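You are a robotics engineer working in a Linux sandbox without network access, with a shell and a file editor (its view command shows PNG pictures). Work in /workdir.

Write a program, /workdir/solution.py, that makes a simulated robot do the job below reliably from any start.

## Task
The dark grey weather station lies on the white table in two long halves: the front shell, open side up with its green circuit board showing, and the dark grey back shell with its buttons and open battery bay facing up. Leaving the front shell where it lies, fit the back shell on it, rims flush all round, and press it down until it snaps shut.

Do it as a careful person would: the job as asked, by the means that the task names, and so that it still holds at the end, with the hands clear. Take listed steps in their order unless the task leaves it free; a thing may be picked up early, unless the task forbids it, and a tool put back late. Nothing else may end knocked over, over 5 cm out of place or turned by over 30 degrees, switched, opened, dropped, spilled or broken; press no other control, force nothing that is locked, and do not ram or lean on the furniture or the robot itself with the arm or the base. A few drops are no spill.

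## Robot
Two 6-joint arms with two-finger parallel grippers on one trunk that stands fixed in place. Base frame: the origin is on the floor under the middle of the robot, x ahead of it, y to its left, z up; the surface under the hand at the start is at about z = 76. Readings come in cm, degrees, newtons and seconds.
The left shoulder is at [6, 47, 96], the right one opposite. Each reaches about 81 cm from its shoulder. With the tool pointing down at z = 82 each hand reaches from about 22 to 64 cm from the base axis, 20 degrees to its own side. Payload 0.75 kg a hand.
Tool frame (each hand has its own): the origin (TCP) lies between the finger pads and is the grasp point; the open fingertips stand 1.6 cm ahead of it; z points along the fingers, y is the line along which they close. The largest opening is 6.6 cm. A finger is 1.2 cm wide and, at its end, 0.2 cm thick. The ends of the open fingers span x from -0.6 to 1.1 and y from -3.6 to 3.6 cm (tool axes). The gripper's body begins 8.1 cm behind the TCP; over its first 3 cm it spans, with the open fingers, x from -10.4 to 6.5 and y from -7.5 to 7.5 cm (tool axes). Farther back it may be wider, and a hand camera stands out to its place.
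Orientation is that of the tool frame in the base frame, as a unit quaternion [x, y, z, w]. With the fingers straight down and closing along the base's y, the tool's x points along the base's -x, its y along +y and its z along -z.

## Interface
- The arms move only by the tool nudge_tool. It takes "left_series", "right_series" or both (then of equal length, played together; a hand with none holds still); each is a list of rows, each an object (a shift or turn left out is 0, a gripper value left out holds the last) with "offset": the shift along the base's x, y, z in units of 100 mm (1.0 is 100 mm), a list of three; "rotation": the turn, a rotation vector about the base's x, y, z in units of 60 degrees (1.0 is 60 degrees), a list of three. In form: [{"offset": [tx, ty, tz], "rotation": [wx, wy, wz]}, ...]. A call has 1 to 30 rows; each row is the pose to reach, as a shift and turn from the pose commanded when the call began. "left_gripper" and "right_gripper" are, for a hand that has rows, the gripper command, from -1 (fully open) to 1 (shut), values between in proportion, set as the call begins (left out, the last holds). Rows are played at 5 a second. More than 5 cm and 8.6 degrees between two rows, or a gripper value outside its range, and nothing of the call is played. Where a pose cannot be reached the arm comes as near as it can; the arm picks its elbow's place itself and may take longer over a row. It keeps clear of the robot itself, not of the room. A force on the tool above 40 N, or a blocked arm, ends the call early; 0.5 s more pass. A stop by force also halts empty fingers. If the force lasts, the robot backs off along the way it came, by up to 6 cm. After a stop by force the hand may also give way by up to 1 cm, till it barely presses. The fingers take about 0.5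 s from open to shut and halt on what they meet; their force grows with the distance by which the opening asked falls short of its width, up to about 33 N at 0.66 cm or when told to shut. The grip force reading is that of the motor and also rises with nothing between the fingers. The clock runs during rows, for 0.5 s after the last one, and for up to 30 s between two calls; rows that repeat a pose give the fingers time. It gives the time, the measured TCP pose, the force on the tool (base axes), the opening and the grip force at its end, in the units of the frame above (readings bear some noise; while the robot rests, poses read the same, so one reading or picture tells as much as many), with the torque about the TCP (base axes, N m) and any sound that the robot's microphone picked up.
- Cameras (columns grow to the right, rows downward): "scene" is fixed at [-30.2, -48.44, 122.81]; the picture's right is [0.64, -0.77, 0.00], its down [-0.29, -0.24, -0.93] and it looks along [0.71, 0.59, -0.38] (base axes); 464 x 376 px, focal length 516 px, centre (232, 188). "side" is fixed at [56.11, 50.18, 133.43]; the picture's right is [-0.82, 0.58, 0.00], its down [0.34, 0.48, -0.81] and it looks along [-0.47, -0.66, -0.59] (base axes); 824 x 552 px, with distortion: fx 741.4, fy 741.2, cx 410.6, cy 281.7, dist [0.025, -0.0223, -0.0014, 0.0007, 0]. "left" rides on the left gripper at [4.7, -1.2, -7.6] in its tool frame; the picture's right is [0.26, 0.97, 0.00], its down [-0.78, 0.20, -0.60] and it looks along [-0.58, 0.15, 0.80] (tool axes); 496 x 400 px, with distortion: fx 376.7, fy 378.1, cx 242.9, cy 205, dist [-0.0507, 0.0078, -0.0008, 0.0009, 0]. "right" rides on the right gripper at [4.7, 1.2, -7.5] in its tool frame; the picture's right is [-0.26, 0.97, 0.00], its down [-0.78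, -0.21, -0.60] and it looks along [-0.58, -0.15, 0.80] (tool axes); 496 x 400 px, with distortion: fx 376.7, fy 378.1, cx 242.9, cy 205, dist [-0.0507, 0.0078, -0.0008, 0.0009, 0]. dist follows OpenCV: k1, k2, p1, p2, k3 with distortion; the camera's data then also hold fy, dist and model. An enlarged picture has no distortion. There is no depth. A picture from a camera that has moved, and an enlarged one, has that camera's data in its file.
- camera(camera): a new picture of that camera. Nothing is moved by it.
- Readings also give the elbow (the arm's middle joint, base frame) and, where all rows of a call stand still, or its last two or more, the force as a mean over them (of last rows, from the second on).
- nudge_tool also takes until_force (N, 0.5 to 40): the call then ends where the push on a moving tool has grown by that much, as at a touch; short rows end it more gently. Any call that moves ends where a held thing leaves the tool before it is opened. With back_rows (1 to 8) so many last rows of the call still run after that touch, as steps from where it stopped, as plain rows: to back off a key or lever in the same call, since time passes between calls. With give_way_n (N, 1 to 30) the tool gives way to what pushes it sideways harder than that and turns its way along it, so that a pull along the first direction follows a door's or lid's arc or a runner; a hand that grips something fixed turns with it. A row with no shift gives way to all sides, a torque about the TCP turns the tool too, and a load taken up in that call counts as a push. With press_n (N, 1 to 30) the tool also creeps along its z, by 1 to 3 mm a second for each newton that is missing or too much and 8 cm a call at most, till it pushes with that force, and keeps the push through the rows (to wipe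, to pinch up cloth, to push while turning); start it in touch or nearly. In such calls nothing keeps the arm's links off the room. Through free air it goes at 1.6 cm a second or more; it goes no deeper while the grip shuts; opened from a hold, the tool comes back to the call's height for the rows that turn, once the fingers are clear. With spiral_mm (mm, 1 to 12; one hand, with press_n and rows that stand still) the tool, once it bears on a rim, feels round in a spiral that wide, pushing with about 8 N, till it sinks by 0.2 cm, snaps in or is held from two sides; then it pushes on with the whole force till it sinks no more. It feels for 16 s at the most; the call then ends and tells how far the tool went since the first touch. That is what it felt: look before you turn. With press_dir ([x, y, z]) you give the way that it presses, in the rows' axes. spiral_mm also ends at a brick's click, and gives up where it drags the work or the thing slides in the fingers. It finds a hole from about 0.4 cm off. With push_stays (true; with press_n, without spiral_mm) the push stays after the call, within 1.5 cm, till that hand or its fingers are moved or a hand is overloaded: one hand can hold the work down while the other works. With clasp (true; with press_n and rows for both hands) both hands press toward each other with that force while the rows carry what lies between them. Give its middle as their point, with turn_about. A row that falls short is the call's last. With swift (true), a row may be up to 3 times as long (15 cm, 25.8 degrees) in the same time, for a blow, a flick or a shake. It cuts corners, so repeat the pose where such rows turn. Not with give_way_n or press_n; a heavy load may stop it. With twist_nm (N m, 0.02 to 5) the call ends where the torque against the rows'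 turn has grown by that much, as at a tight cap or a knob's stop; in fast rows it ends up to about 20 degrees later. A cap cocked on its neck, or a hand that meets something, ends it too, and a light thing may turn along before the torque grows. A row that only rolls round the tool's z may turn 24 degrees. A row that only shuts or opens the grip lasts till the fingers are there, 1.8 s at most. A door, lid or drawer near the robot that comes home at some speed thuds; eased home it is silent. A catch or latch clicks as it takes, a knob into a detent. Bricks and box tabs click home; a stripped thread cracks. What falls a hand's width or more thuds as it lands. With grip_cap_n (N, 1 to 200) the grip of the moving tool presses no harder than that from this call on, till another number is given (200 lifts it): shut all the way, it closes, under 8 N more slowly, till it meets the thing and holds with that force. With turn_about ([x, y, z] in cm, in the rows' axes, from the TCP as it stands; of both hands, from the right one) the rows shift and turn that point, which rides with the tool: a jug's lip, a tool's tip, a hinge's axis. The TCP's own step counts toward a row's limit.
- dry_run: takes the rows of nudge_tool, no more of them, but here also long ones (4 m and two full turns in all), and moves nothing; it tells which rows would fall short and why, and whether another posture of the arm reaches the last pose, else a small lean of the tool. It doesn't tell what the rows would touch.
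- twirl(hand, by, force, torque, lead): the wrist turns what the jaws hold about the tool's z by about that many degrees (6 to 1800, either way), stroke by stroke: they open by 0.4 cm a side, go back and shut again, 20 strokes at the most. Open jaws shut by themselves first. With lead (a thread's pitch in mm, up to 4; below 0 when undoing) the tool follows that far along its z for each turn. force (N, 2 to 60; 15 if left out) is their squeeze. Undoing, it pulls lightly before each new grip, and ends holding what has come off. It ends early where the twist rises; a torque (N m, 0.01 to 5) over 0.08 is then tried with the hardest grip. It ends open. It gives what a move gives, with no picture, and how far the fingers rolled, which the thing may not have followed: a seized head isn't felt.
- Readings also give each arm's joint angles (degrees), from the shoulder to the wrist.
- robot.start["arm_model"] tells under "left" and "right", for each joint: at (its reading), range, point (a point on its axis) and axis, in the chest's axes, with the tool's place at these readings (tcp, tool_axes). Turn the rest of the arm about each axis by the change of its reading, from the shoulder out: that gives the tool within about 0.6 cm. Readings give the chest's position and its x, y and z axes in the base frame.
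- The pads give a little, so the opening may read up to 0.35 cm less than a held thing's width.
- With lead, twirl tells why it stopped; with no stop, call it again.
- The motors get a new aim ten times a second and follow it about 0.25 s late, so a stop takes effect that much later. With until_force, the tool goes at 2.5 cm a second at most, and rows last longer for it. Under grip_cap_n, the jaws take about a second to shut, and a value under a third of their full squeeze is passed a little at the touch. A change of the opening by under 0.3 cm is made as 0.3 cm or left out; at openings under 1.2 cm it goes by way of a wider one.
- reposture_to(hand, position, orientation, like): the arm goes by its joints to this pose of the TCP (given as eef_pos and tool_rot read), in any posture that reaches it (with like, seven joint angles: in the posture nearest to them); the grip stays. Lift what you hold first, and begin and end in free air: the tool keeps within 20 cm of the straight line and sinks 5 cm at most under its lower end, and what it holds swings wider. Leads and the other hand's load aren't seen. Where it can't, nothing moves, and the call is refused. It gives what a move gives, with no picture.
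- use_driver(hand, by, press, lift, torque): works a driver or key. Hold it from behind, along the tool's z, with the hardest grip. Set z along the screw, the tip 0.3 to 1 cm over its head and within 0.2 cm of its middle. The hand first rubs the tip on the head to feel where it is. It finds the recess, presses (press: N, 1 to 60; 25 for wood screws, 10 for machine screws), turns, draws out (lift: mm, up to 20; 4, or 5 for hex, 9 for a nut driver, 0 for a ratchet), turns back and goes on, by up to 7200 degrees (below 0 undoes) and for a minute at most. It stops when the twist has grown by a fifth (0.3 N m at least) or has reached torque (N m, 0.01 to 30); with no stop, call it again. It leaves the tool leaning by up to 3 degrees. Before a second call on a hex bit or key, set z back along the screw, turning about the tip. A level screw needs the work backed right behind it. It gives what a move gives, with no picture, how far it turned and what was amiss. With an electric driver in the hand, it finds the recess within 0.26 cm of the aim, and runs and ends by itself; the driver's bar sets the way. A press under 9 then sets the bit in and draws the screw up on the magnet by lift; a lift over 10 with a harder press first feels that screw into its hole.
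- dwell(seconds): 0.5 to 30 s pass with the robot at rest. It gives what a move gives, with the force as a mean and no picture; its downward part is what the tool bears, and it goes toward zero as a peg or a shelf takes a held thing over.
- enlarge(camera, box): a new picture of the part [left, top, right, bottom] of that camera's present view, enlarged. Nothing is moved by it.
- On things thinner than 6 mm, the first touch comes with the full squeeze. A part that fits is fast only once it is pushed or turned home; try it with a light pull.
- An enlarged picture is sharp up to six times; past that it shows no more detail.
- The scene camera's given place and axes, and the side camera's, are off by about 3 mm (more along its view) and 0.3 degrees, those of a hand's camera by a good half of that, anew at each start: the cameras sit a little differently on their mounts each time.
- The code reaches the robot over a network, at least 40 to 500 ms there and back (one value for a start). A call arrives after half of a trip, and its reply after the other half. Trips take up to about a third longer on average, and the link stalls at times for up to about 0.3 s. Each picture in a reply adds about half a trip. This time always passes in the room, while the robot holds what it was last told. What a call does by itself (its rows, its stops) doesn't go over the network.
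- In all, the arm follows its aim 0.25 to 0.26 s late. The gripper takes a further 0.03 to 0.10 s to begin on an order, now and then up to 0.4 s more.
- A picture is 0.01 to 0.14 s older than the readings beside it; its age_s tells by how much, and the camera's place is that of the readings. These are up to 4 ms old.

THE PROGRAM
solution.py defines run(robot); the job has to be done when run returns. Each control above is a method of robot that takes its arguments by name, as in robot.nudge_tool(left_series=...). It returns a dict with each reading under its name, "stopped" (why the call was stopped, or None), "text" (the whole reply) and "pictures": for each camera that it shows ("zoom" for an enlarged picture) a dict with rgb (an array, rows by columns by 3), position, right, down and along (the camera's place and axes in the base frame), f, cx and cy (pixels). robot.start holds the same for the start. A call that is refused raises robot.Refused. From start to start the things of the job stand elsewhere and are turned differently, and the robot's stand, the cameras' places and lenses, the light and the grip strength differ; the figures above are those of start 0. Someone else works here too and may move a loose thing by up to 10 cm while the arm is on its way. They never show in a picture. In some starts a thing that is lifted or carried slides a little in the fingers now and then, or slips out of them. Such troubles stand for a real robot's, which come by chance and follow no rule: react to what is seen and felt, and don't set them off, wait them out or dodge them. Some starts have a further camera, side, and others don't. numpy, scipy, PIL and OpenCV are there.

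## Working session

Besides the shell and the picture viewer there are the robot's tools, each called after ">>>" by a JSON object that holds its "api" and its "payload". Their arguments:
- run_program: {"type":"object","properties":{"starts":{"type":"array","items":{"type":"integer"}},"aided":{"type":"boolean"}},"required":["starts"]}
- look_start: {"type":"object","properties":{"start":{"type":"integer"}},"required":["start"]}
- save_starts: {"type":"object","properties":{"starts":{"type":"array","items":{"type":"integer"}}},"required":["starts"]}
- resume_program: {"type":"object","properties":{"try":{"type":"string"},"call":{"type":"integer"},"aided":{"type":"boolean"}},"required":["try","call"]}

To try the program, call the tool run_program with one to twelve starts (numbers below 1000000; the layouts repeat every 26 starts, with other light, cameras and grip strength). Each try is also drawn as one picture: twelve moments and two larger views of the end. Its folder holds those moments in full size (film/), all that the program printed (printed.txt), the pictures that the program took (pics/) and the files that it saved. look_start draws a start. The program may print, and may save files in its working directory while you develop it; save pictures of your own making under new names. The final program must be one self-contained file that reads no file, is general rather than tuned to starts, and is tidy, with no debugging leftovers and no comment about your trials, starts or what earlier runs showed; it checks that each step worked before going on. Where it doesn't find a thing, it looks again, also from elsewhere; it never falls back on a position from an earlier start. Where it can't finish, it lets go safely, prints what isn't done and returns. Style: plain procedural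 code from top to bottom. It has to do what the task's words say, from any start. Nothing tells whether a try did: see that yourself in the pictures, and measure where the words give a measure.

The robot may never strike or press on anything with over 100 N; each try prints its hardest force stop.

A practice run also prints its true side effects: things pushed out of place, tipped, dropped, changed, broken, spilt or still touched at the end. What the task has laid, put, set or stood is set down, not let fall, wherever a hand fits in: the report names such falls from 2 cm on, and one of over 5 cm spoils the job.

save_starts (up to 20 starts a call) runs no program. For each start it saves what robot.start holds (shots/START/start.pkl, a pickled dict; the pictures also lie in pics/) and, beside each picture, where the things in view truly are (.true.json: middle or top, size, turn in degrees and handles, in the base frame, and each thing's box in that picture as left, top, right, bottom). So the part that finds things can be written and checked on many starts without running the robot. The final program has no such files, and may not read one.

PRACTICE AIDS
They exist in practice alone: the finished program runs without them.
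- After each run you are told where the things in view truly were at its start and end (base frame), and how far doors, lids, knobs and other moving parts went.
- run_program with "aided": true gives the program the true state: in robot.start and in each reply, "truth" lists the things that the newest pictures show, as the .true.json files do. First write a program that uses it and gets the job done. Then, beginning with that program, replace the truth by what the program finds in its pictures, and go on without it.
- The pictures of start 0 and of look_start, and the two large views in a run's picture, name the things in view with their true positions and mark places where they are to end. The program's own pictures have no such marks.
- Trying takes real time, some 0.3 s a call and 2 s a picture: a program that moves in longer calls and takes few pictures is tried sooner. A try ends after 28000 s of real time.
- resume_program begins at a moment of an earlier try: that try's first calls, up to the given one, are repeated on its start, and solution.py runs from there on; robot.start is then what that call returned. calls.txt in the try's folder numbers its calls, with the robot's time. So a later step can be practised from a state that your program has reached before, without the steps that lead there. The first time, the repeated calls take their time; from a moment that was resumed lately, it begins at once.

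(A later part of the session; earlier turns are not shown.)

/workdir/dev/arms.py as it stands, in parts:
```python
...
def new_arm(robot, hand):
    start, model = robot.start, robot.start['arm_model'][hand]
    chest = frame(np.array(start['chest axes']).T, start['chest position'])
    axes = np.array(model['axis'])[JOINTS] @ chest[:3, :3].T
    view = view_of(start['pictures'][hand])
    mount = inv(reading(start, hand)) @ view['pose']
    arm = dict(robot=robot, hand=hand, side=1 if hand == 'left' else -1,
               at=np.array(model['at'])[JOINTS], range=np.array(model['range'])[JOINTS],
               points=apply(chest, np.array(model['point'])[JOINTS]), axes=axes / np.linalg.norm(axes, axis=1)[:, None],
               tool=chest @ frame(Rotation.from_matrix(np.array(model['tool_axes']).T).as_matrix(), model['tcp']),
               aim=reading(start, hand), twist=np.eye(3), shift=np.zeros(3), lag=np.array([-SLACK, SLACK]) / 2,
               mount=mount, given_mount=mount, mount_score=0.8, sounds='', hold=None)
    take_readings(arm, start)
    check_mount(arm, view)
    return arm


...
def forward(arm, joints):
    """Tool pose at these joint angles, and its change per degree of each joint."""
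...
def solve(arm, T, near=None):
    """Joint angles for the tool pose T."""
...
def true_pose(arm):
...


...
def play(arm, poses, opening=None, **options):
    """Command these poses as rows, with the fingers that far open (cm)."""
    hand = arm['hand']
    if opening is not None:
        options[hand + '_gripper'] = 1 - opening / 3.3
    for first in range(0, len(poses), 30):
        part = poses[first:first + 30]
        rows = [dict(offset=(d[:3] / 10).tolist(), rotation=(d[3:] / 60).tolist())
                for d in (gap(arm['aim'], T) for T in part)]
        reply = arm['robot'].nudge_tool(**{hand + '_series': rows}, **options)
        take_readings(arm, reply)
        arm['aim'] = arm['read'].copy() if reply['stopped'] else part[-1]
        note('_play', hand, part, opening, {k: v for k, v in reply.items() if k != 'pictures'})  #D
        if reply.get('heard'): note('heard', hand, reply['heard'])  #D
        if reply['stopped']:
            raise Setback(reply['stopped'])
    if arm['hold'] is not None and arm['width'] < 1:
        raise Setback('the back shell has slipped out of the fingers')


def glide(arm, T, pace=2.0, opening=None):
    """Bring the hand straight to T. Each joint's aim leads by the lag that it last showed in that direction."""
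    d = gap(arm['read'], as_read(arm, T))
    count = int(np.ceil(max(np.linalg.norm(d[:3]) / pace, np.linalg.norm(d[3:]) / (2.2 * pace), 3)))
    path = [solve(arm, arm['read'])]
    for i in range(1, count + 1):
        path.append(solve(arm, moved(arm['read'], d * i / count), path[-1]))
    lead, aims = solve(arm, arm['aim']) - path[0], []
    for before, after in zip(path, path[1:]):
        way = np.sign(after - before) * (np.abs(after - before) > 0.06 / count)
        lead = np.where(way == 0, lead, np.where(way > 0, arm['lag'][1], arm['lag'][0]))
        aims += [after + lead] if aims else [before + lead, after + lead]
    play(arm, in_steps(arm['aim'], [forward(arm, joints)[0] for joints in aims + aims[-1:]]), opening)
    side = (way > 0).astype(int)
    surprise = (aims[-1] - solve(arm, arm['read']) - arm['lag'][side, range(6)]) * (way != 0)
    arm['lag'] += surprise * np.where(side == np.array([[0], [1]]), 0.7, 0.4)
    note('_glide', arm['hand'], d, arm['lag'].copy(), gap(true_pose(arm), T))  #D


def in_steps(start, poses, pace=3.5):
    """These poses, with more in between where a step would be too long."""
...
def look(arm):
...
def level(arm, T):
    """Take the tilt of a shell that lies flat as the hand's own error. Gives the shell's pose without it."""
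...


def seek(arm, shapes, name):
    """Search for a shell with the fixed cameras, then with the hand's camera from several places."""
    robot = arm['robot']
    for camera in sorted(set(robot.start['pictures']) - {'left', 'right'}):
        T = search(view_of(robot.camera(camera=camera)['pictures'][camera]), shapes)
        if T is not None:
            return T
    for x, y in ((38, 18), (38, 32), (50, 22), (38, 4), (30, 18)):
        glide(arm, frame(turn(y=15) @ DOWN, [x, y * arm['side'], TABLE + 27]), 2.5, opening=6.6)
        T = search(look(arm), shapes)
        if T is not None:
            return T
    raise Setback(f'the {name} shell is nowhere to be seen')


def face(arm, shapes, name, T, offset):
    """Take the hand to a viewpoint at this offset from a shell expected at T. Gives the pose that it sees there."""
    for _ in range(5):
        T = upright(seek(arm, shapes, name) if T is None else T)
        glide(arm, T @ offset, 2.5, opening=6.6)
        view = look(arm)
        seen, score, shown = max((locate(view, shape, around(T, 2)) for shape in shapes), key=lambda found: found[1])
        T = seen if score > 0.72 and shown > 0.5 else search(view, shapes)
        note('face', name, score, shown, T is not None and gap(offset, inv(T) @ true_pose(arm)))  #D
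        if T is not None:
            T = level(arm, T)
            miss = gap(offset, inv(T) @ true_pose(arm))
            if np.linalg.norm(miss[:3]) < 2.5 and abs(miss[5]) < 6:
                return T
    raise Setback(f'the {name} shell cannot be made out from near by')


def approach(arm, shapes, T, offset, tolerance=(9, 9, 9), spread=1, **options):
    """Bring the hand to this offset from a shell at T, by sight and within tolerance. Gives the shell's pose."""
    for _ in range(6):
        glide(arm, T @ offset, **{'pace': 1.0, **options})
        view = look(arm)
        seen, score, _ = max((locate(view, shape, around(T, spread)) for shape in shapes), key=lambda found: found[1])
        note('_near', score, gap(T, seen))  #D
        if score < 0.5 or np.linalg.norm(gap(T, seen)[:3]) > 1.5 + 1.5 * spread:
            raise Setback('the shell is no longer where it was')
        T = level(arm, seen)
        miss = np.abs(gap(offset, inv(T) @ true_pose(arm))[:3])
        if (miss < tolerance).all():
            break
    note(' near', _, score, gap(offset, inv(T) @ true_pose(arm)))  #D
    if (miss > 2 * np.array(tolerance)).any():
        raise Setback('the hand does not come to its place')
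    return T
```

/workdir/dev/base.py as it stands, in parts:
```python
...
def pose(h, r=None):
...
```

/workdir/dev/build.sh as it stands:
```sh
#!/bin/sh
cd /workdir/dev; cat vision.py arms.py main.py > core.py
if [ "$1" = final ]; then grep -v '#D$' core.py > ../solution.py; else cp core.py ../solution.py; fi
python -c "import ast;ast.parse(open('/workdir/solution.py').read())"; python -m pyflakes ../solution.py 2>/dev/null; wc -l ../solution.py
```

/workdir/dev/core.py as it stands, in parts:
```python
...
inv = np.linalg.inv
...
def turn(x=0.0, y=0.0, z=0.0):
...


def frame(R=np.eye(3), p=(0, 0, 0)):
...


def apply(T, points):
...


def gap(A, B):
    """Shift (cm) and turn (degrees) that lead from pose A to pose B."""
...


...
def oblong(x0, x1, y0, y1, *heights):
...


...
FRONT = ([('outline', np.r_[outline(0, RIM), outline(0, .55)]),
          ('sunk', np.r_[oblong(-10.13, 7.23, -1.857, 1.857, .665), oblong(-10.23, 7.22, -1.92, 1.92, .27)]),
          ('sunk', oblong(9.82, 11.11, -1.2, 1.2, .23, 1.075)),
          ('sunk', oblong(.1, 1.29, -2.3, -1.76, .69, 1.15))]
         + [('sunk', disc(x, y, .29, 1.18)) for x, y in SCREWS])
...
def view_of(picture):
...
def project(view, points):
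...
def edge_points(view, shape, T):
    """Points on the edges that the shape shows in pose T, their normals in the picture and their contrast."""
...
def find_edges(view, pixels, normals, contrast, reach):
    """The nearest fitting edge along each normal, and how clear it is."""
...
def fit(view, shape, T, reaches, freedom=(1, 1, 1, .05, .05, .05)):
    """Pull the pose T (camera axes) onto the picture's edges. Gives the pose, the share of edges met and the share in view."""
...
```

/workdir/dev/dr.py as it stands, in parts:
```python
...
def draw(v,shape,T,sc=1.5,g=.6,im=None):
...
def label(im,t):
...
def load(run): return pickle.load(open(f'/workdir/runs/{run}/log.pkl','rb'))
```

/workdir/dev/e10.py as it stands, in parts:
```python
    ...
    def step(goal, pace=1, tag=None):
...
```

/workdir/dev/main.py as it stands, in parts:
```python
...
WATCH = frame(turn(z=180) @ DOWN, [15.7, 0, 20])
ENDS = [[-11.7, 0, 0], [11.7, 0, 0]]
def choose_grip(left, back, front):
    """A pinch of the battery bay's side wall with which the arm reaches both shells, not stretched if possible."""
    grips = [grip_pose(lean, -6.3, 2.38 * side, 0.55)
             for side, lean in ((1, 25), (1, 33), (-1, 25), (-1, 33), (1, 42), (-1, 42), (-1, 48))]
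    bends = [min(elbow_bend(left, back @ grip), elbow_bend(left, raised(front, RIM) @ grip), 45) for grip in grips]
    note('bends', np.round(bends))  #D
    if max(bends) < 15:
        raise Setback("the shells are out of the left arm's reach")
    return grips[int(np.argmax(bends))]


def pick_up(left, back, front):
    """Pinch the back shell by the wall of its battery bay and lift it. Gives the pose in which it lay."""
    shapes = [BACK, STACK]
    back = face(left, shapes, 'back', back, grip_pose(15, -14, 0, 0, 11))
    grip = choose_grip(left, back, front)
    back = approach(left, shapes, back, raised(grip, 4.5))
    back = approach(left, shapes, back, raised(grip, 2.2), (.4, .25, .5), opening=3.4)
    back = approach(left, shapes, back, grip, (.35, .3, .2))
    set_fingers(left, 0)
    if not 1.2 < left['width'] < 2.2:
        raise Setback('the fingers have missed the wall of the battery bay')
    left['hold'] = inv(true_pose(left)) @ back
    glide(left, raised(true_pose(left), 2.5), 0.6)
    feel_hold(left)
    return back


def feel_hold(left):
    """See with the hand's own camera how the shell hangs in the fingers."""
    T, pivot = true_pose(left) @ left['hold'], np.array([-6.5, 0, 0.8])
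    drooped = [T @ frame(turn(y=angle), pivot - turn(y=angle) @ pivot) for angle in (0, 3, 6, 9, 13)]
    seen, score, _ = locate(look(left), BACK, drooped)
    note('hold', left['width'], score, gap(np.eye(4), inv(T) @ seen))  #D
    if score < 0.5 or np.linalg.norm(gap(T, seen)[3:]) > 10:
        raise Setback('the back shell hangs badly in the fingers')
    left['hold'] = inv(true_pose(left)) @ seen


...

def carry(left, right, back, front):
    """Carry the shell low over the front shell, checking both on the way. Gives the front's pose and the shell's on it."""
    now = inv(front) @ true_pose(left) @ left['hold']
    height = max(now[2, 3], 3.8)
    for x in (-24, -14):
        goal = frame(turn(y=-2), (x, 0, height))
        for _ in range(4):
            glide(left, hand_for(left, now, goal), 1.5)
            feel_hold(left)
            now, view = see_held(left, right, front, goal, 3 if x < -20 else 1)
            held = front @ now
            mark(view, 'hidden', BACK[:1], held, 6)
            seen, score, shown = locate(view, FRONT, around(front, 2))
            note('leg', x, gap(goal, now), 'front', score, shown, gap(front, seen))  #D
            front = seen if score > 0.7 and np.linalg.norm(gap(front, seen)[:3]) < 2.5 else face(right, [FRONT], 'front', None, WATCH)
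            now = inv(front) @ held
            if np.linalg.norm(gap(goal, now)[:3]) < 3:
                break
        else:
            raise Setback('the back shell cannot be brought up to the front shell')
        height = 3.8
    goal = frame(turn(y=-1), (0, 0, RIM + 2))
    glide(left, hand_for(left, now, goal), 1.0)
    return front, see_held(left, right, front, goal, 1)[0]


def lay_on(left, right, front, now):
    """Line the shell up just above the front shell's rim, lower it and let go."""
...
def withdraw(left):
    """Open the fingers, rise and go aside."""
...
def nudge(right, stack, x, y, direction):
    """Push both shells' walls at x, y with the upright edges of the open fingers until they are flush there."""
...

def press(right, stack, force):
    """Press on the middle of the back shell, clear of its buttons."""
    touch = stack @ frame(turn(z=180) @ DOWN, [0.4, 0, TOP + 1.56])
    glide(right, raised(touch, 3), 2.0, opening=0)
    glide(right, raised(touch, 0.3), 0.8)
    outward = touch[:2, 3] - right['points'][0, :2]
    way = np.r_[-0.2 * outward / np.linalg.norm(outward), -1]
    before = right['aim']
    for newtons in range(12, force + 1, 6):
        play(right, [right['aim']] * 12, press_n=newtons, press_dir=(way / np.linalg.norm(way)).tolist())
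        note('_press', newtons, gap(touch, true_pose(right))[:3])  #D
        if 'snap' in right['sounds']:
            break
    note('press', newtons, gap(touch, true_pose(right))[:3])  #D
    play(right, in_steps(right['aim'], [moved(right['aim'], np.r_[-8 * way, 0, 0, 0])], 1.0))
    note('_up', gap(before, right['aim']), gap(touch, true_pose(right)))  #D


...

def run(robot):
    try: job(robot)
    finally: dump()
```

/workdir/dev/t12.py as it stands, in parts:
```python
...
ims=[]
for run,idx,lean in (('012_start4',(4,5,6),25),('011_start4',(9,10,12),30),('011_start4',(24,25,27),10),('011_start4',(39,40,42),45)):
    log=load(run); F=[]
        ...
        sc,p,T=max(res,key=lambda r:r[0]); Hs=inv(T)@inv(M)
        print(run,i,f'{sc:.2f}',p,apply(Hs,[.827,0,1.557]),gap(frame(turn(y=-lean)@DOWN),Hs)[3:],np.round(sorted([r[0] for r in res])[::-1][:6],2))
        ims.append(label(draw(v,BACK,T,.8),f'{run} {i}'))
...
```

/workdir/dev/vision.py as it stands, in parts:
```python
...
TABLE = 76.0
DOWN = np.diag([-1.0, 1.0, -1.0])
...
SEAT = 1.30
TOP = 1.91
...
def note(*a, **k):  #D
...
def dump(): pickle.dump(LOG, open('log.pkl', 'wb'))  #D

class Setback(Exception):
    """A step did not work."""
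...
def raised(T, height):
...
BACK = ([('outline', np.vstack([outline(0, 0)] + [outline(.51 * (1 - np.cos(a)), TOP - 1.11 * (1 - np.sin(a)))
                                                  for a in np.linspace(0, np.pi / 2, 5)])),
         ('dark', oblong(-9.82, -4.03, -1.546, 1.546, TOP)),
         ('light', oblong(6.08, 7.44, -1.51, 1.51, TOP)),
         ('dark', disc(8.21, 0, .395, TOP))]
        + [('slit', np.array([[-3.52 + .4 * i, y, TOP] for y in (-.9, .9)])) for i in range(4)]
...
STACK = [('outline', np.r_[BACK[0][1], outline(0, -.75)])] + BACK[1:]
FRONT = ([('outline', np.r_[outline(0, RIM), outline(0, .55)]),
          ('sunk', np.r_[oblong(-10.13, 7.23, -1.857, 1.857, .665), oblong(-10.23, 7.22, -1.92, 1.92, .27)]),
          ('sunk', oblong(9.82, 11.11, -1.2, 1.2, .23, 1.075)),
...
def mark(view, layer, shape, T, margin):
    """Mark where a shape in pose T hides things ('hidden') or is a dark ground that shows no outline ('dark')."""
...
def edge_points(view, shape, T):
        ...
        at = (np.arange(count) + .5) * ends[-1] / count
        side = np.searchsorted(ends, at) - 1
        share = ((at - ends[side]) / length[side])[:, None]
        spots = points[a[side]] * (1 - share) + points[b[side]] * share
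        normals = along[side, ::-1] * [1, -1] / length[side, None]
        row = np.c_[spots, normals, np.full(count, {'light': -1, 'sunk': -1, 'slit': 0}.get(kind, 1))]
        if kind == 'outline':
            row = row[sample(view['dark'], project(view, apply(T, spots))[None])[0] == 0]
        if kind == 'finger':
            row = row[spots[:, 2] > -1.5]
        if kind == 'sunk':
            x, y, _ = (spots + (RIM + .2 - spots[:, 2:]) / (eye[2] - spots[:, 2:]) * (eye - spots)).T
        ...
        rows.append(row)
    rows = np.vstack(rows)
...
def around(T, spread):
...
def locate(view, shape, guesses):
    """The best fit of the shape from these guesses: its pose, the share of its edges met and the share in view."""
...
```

```bash
cd /workdir/dev; python - <<'E'
from dr import *
F=[a for a,k in load('024_start0') if a[0]=='_fit']; G=[a for a,k in load('024_start11') if a[0]=='_fit']
ims=[]
for a,n in ((F[6],'0:6'),(F[30],'0:30'),(F[33],'0:33'),(F[40],'0:40')):
    sc=2.3; im=draw(a[1],a[2],a[3],sc); ims.append(label(im[int(50*sc):int(370*sc),int(190*sc):int(370*sc)].copy(),f'{n} {a[4]:.2f}'))
top=np.hstack(ims)
bot=np.hstack([label(draw(a[1],a[2],a[3],1.1),f'{a[4]:.2f}') for a in (G[21],G[23],G[25])])
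w=max(top.shape[1],bot.shape[1]); cv2.imwrite('/workdir/v1.png',np.vstack([np.pad(i,((0,0),(0,w-i.shape[1]),(0,0))) for i in (top,bot)]))
E
```

```text
(no output)
```

View /workdir/v1.png

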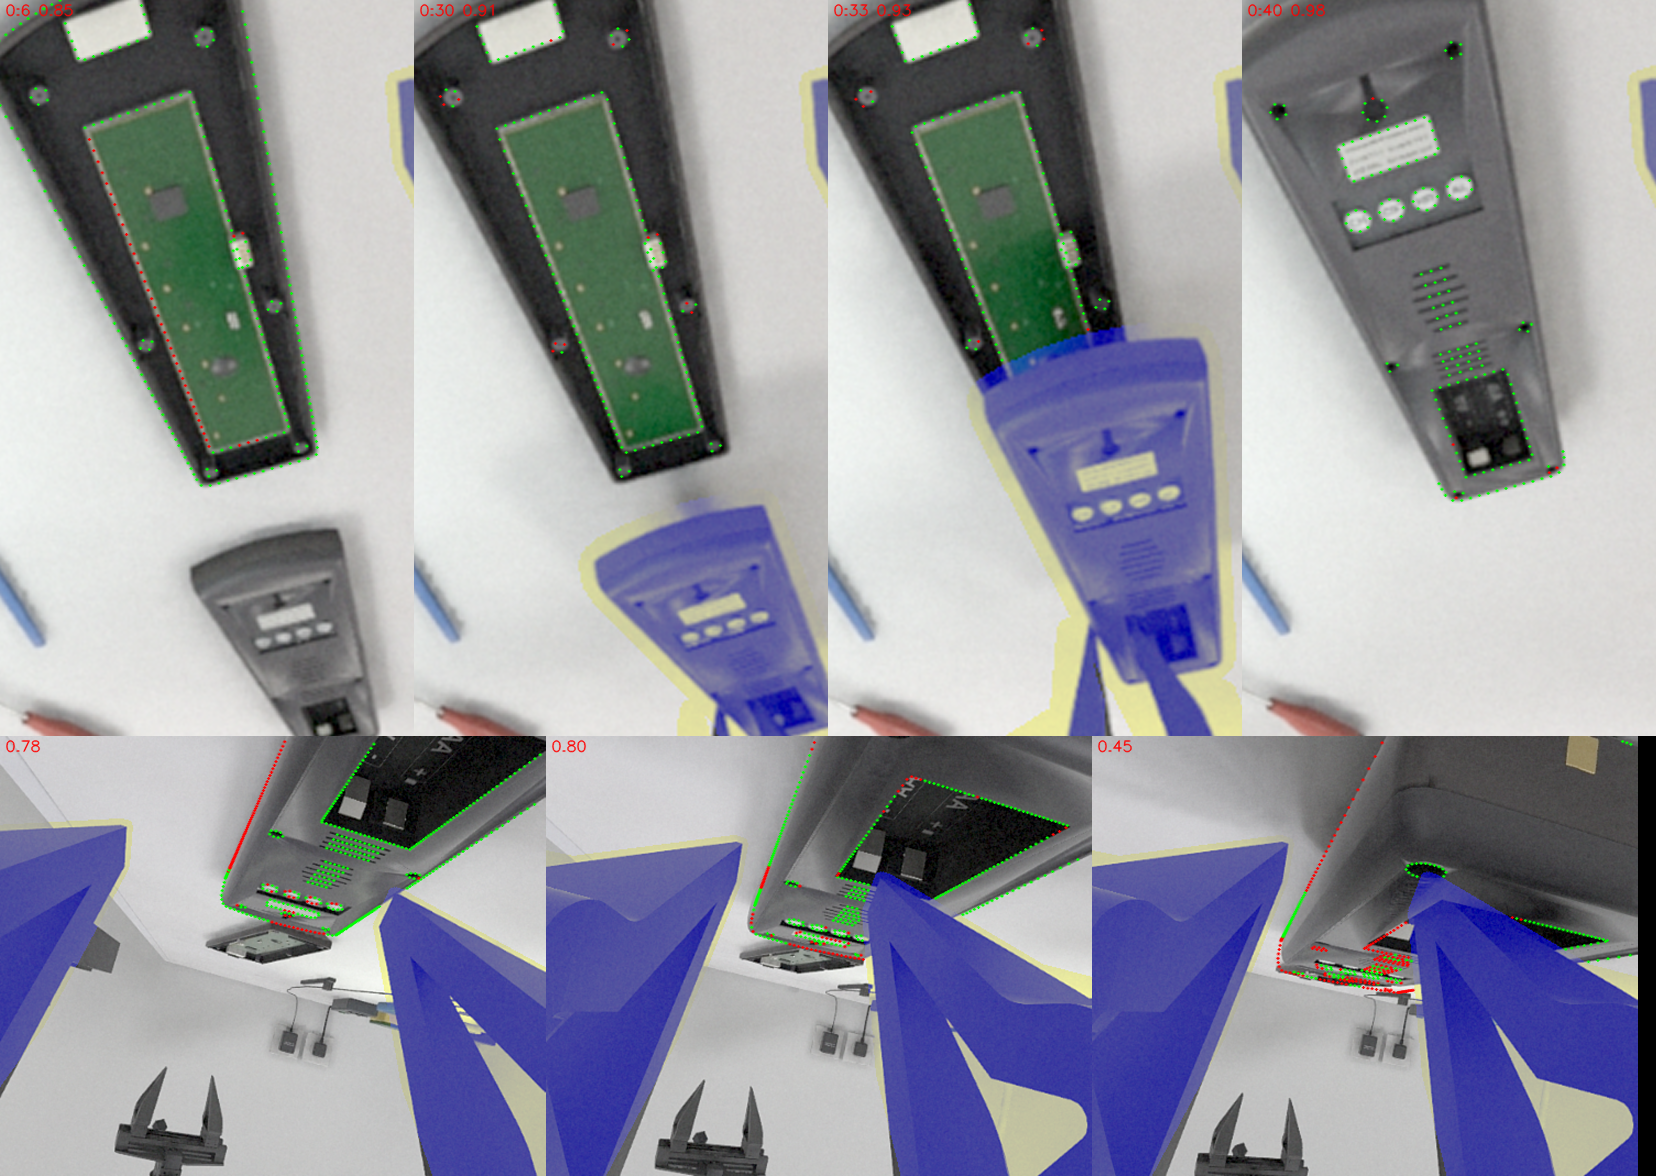

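```bash
cd /workdir/dev; cat > t14.py <<'E'
from dr import *
import json
V=[]
for run,i in (('024_start0',6),('024_start9',None),('024_start11',6),('014_start9',0),('012_start4',0),('013_start0',0)):
    F=[a for a,k in load(run) if a[0]=='_fit']
    if i is None: i=[j for j,a in enumerate(F) if a[1]['gray'].shape==(400,496)][0]
    a=F[i]
    if not(isinstance(a[2],str) and a[2]=='front' or len(a[2])==len(FRONT)): continue
    v=a[1]; v['dark']=0*v['hidden']; V.append((run,v,a[3]))
for k in (1,2,3):
    d=json.load(open(f'/workdir/runs/019_start9/pics/00{k}_zoom.json')); d['rgb']=cv2.imread(f'/workdir/runs/019_start9/pics/00{k}_zoom.png')[:,:,::-1]
    v=view_of(d); T,sc,sh=fit(v,FRONT,inv(v['pose'])@frame(turn(z=-90),[35.6,-12.8,76]),(30,20,12,8,5,3,2),(1,1,.1,.001,.001,.01)); V.append((f'zoom{k}',v,T))
def model(yh,x0,x1,zt): return [FRONT[0],('sunk',np.r_[oblong(-10.13,7.23,-1.857,1.857,.665),oblong(x0,x1,-yh,yh,.27,zt)])]+FRONT[2:]
M=model(*map(float,sys.argv[1:5]))
for run,v,T in V:
    if 'zoom' not in run: T,sc,sh=fit(v,[FRONT[0]]+FRONT[2:],T,(3,2,2,2,2))
    o=''
    for part,sel in ((1,lambda s:s[:,1]>1.8),(1,lambda s:s[:,1]<-1.8),(1,lambda s:s[:,0]>7.2),(1,lambda s:s[:,0]<-10.1),(0,lambda s:(s[:,1]>2.9)&(abs(s[:,0])<10)),(0,lambda s:(s[:,1]<-2.9)&(abs(s[:,0])<10)),(0,lambda s:s[:,0]>11.1),(0,lambda s:s[:,0]<-11.7)):
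        try: sp,n,c,_=edge_points(v,[M[part]],T)
        except Exception: o+='   -  '; continue
        m=sel(sp)
        if m.sum()<3: o+='   -  '; continue
        u=project(v,apply(T,sp)); e,w=find_edges(v,u,n,c,12 if 'zoom' in run else 3); r=((e-u)*n).sum(1)*apply(T,sp)[:,2]/v['focal'][0]
        o+=f' {np.median(r[m]):+.2f}'
    T2,sc,sh=fit(v,M,T,(3,2,2,2))
    print(f'{run:12}',o,f'{sc:.2f}',gap(np.eye(4),inv(T)@T2))
E
echo "board +y -y +x -x | outline +y -y +x -x"; python t14.py 1.92 -10.23 7.22 .27;  python t14.py 2.0 -10.28 7.3 .55
```

```text
board +y -y +x -x | outline +y -y +x -x
024_start0    +0.11 +0.06 +0.07 +0.11 +0.00 +0.00 -0.01 -0.00 0.85 [ 0.02 -0.    0.02  0.06  0.07  0.01]
024_start9    +0.10 +0.07 +0.07 +0.13 -0.00 -0.00 -0.02 +0.00 0.83 [ 0.01 -0.    0.01  0.18  0.03  0.  ]
024_start11   +0.12 +0.07 +0.06 +0.12 -0.00 -0.00 -0.03 -0.01 0.83 [0.01 0.   0.01 0.27 0.01 0.  ]
014_start9    +0.11 +0.07 +0.06 +0.13 -0.00 +0.00 -0.02 -0.00 0.81 [ 0.01 -0.    0.02  0.11  0.01 -0.  ]
012_start4    +0.06 +0.04 +0.05 +0.04 +0.00 +0.00 -0.02 -0.00 0.98 [0.02 0.   0.02 0.28 0.07 0.01]
zoom1         -0.00 -0.00   -   +0.00 +0.00 +0.00   -   +0.00 0.94 [-0.02 -0.02  0.03 -0.11  0.01 -0.  ]
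zoom2         -0.00 -0.00 -0.00   -   +0.00 +0.01   -     -   0.94 [-0.03 -0.02  0.04 -0.06  0.04  0.02]
zoom3         -0.00 -0.00 -0.01   -   +0.00 +0.00 -0.00   -   0.97 [-0.04 -0.02  0.03 -0.1  -0.05 -0.04]
024_start0    -0.00 -0.02 -0.00 +0.10 +0.00 +0.00 -0.01 -0.00 0.99 [-0.01  0.   -0.01 -0.04  0.08 -0.01]
024_start9    -0.00 -0.02 -0.01 +0.11 -0.00 -0.00 -0.02 +0.00 0.96 [-0.02  0.   -0.01  0.02  0.09 -0.01]
024_start11   -0.00 -0.01 -0.02 +0.11 -0.00 -0.00 -0.03 -0.01 0.98 [-0.02  0.   -0.01 -0.    0.07 -0.01]
014_start9    -0.00 -0.02 -0.01 +0.11 -0.00 +0.00 -0.02 -0.00 0.96 [-0.02  0.   -0.01  0.12  0.1  -0.02]
012_start4    -0.05 -0.05 -0.02 +0.02 +0.00 +0.00 -0.02 -0.00 0.98 [-0.02 -0.   -0.01 -0.23  0.03  0.01]
zoom1         -0.06 -0.07   -   -0.04 +0.00 +0.00   -   +0.00 0.51 [-0.08 -0.06  0.1  -0.06  0.13  0.07]
zoom2         -0.06 -0.07 -0.00   -   +0.00 +0.01   -     -   0.51 [-0.06 -0.04  0.07 -0.01  0.07  0.04]
zoom3         -0.06 -0.07 -0.01   -   +0.00 +0.00 -0.00   -   0.73 [-0.08 -0.04  0.08 -0.07  0.01 -0.02]
```

```bash
cd /workdir/dev; python - <<'E'
s=open('vision.py').read()
s=s.replace("oblong(-10.23, 7.22, -1.92, 1.92, .27)","oblong(-10.28, 7.26, -1.97, 1.97, .27, .5)")
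s=s.replace("""        if kind == 'finger':
            row = row[spots[:, 2] > -1.5]
        if kind == 'sunk':""","""        elif kind == 'finger':
            row = row[spots[:, 2] > -1.5]
        elif kind != 'sunk':
            row = row[eye[2] - spots[:, 2] > 0.2 * np.linalg.norm(eye - spots, axis=1)]
        else:""")
open('vision.py','w').write(s)
s=open('arms.py').read()
s=s.replace("sounds='', hold=None)","aim_known=True, sounds='', hold=None)")
s=s.replace("""        arm['aim'] = arm['read'].copy() if reply['stopped'] else part[-1]
""","""        arm['aim'] = arm['read'].copy() if reply['stopped'] else part[-1]
        if reply['stopped'] or 'press_n' in options:
            arm['aim_known'] = False
""")
s=s.replace("""    side = (way > 0).astype(int)
    surprise = (aims[-1] - solve(arm, arm['read']) - arm['lag'][side, range(6)]) * (way != 0)
    arm['lag'] += surprise * np.where(side == np.array([[0], [1]]), 0.7, 0.4)
""","""    side = (way > 0).astype(int)
    likely_aim = solve(arm, arm['read']) + arm['lag'][side, range(6)]
    if arm['aim_known']:
        arm['lag'] += (aims[-1] - likely_aim) * (way != 0) * np.where(side == np.array([[0], [1]]), 0.7, 0.4)
    else:
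        arm['aim'], arm['aim_known'] = forward(arm, likely_aim)[0], True
""")
s=s.replace("((38, 18), (38, 32), (50, 22), (38, 4), (30, 18))","((38, 18), (38, 32), (50, 22), (42, 11), (30, 18))")
a=s.index("def approach(")
s=s[:a]+'''def approach(arm, shapes, T, offset, tolerance=(9, 9, 9), spread=1, **options):
    """Bring the hand to this offset from a shell at T, by sight and within tolerance. Gives the shell's pose.

    With no spread the shell has just been seen from near by, and a poor picture of it is passed over."""
    for count in range(6):
        glide(arm, T @ offset, **{'pace': 1.0, **options})
        view = look(arm)
        seen, score, _ = max((locate(view, shape, around(T, spread)) for shape in shapes), key=lambda found: found[1])
        note('_near', score, gap(T, seen))  #D
        if score > 0.55 and np.linalg.norm(gap(T, seen)[:3]) < 1 + 2 * spread:
            T = level(arm, seen)
        elif spread:
            raise Setback('the shell is no longer where it was')
        miss = np.abs(gap(offset, inv(T) @ true_pose(arm))[:3])
        if (miss < tolerance).all():
            break
    note(' near' if score < .7 or count > 2 else '_near2', count, score, gap(offset, inv(T) @ true_pose(arm)))  #D
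    if (miss > 2 * np.array(tolerance)).any():
        raise Setback('the hand does not come to its place')
    return T


'''
s=s.replace("note('face', name,","note('face' if score < .8 or _ else '_face', name,")
open('arms.py','w').write(s)
s=open('main.py').read()
s=s.replace("""((1, 25), (1, 33), (-1, 25), (-1, 33), (1, 42), (-1, 42), (-1, 48))]""","""((1, 25), (1, 32), (-1, 25), (-1, 32), (1, 38), (-1, 38), (-1, 43), (-1, 48))]""").replace("@ grip), 45)","@ grip), 38)")
s=s.replace("note('bends', np.round(bends))","note('grip', int(np.argmax(bends)), max(bends))")
s=s.replace("grip, (.35, .3, .2))","grip, (.35, .3, .2), spread=0)")
s=s.replace("""    note('hold', left['width'], score, gap(np.eye(4), inv(T) @ seen))  #D
    if score < 0.5 or np.linalg.norm(gap(T, seen)[3:]) > 10:
        raise Setback('the back shell hangs badly in the fingers')
    left['hold'] = inv(true_pose(left)) @ seen
""","""    note('hold' if score < .7 or np.abs(gap(T, seen)[3:]).max() > 1.5 else '_hold', left['width'], score, gap(np.eye(4), inv(T) @ seen))  #D
    if score > 0.6:
        left['hold'] = inv(true_pose(left)) @ seen
        if np.linalg.norm(gap(T, seen)[3:]) > 10:
            raise Setback('the back shell hangs badly in the fingers')
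""")
s=s.replace("""            mark(view, 'hidden', BACK[:1], held, 6)
""","""            view['dark'][:] = 0
            mark(view, 'hidden', BACK[:1], held, 6)
""")
s=s.replace("note('leg', x, gap(goal, now), 'front', score, shown, gap(front, seen))","note('leg' if score < .85 or np.abs(gap(front, seen)[[0, 1, 2, 5]]).max() > .1 or np.abs(gap(goal, now)[:3]).max() > 1.5 else '_leg', x, gap(goal, now), 'front', score, shown, gap(front, seen))")
a=s.index("def press(")
s=s[:a]+'''def press(right, stack):
    """Press on the middle of the back shell, clear of its buttons, a little harder each time until it snaps."""
    touch = stack @ frame(turn(z=180) @ DOWN, [0.4, 0, TOP + 1.56])
    glide(right, raised(touch, 3), 2.0, opening=0)
    glide(right, raised(touch, 0.3), 0.8)
    outward = touch[:2, 3] - right['points'][0, :2]
    way = np.r_[-0.2 * outward / np.linalg.norm(outward), -1]
    note('_touch', gap(touch, true_pose(right))[:3])  #D
    try:
        for newtons in (12, 18, 23, 27):
            if 'snap' not in right['sounds']:
                play(right, [right['aim']] * 15, press_n=newtons, press_dir=(way / np.linalg.norm(way)).tolist())
                note('press' if 'snap' in right['sounds'] or newtons == 27 else '_press', newtons, gap(touch, true_pose(right))[:3])  #D
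    except Setback as trouble:
        print('The press ended early:', trouble)
    glide(right, frame(p=-9 * way) @ true_pose(right), 1.0)
    return face(right, [STACK], 'back', stack, raised(WATCH, -SEAT))


def shut(right, front):
    """Bring the rims flush and press until the snap is heard, three times at most. Gives the back shell's pose."""
    view = look(right)
    mark(view, 'dark', FRONT[:1], front, 3)
    stack, score, _ = locate(view, BACK, around(raised(front, SEAT), 1))
    miss = apply(inv(front) @ stack, ENDS) - ENDS
    note('laid', score, gap(frame(p=(0, 0, SEAT)), inv(front) @ stack), miss[:, 1])  #D
    stack = face(right, [STACK], 'back', stack, raised(WATCH, -SEAT))
    if score < 0.6 or np.abs(miss[:, :2]).max() > 0.6:
        return stack
    side = 1 if miss[:, 1].sum() > 0 else -1
    for count in range(3):
        if count > 0 or np.abs(miss[:, :2]).max() > 0.15:
            stack = nudge(right, stack, 11.2, 0, 180)
            stack = nudge(right, stack, 0, 3.58 * side, -86.6 * side)
            side = -side
        stack = press(right, stack)
        if 'snap' in right['sounds']:
            break
    return stack


def back_off(left, right, spot, front):
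    """Set a shell that is still held down on its spot of the table, and take both hands clear."""
    steps = [lambda: set_down(left, spot), lambda: withdraw(left), lambda: rise(right, front)]


def set_down(left, spot):
    """Put the held shell back on its spot of the table."""
    held = true_pose(left) @ left['hold']
    above = raised(spot, 3.5)
    if np.linalg.norm(gap(held, spot)[:2]) > 3:
        glide(left, raised(true_pose(left), max(above[2, 3] - held[2, 3], 0.5)), 1.0)
        glide(left, above @ inv(left['hold']), 1.5)
    glide(left, raised(spot, -0.2) @ inv(left['hold']), 0.5)


def stand_back(right, front):
    """Lift the right hand off the shells and take it back to its viewpoint."""
    if true_pose(right)[2, 3] < TABLE + 10:
        glide(right, raised(true_pose(right), 6), 1.0)
        glide(right, front @ WATCH, 2.5, opening=6.6)


def run(robot):
    left, right = new_arm(robot, 'left'), new_arm(robot, 'right')
    front = back = spot = None
    for _ in range(8):
        try:
            if front is None:
                front = face(right, [FRONT], 'front', None, WATCH)
            back, grip = take_hold(left, back, front)
            if spot is None or back[2, 3] < spot[2, 3] + 0.7:
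                spot = back
            front, now = carry(left, right, front)
            lay_on(left, right, front, now)
            back = shut(right, front)
            front = raised(back, -SEAT)
        except (Setback, robot.Refused) as trouble:
            print('Setback:', trouble)
        if 'snap' in left['sounds'] + right['sounds']:
            return print('The back shell has snapped shut.')
    print('Not done: the back shell has not snapped shut on the front shell.')
'''
a=s.index("def back_off("); b=s.index("def set_down(")
s=s[:a]+s[b:]
a=s.index("def run(")
s=s[:a]+'''def attempt(step, *arguments):
    """Do a step that makes things safe; its failure must not keep the next one from being done."""
    try:
        step(*arguments)
    except (Setback, arguments[0]['robot'].Refused) as trouble:
        print('Setback:', trouble)


def run(robot):
    try: job(robot)  #D
    finally: dump()  #D
def job(robot):  #D
    left, right = new_arm(robot, 'left'), new_arm(robot, 'right')
    front = back = spot = None
    for _ in range(8):
        try:
            if front is None:
                front = face(right, [FRONT], 'front', None, WATCH)
            back = take_hold(left, back, front)
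            if spot is None or np.linalg.norm(gap(back, front)[:2]) > 25:
                spot = back
            front, now = carry(left, right, front)
            lay_on(left, right, front, now)
            back = raised(front, SEAT)
            back = shut(right, front)
            front = raised(back, -SEAT)
        except (Setback, robot.Refused) as trouble:
            print('Setback:', trouble)
            if left['hold'] is not None:
                if left['width'] > 1:
                    attempt(set_down, left, spot)
                back = true_pose(left) @ left['hold']
                back[2, 3] = spot[2, 3]
            attempt(withdraw, left)
            attempt(stand_back, right, front)
        if 'snap' in left['sounds'] + right['sounds']:
            print('The back shell has snapped shut on the front shell.')
            return
    print('Not done: the back shell has not snapped shut on the front shell.')
'''
s=s.replace("def pick_up(left, back, front):","def take_hold(left, back, front):").replace("battery bay and lift it. Gives the pose in which it lay.","battery bay. Gives the pose in which it lies.")
s=s.replace("""    glide(left, raised(true_pose(left), 2.5), 0.6)
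    feel_hold(left)
    return back
""","""    return back
""")
s=s.replace("def carry(left, right, back, front):","def carry(left, right, front):")
s=s.replace("""    now = inv(front) @ true_pose(left) @ left['hold']
    height = max(now[2, 3], 3.8)
""","""    glide(left, raised(true_pose(left), 2.8), 0.6)
    feel_hold(left)
    now = inv(front) @ true_pose(left) @ left['hold']
""").replace("(x, 0, height))","(x, 0, 3.8))").replace("        height = 3.8\n","")
open('main.py','w').write(s)
E
./build.sh
```

```text
731 ../solution.py
```

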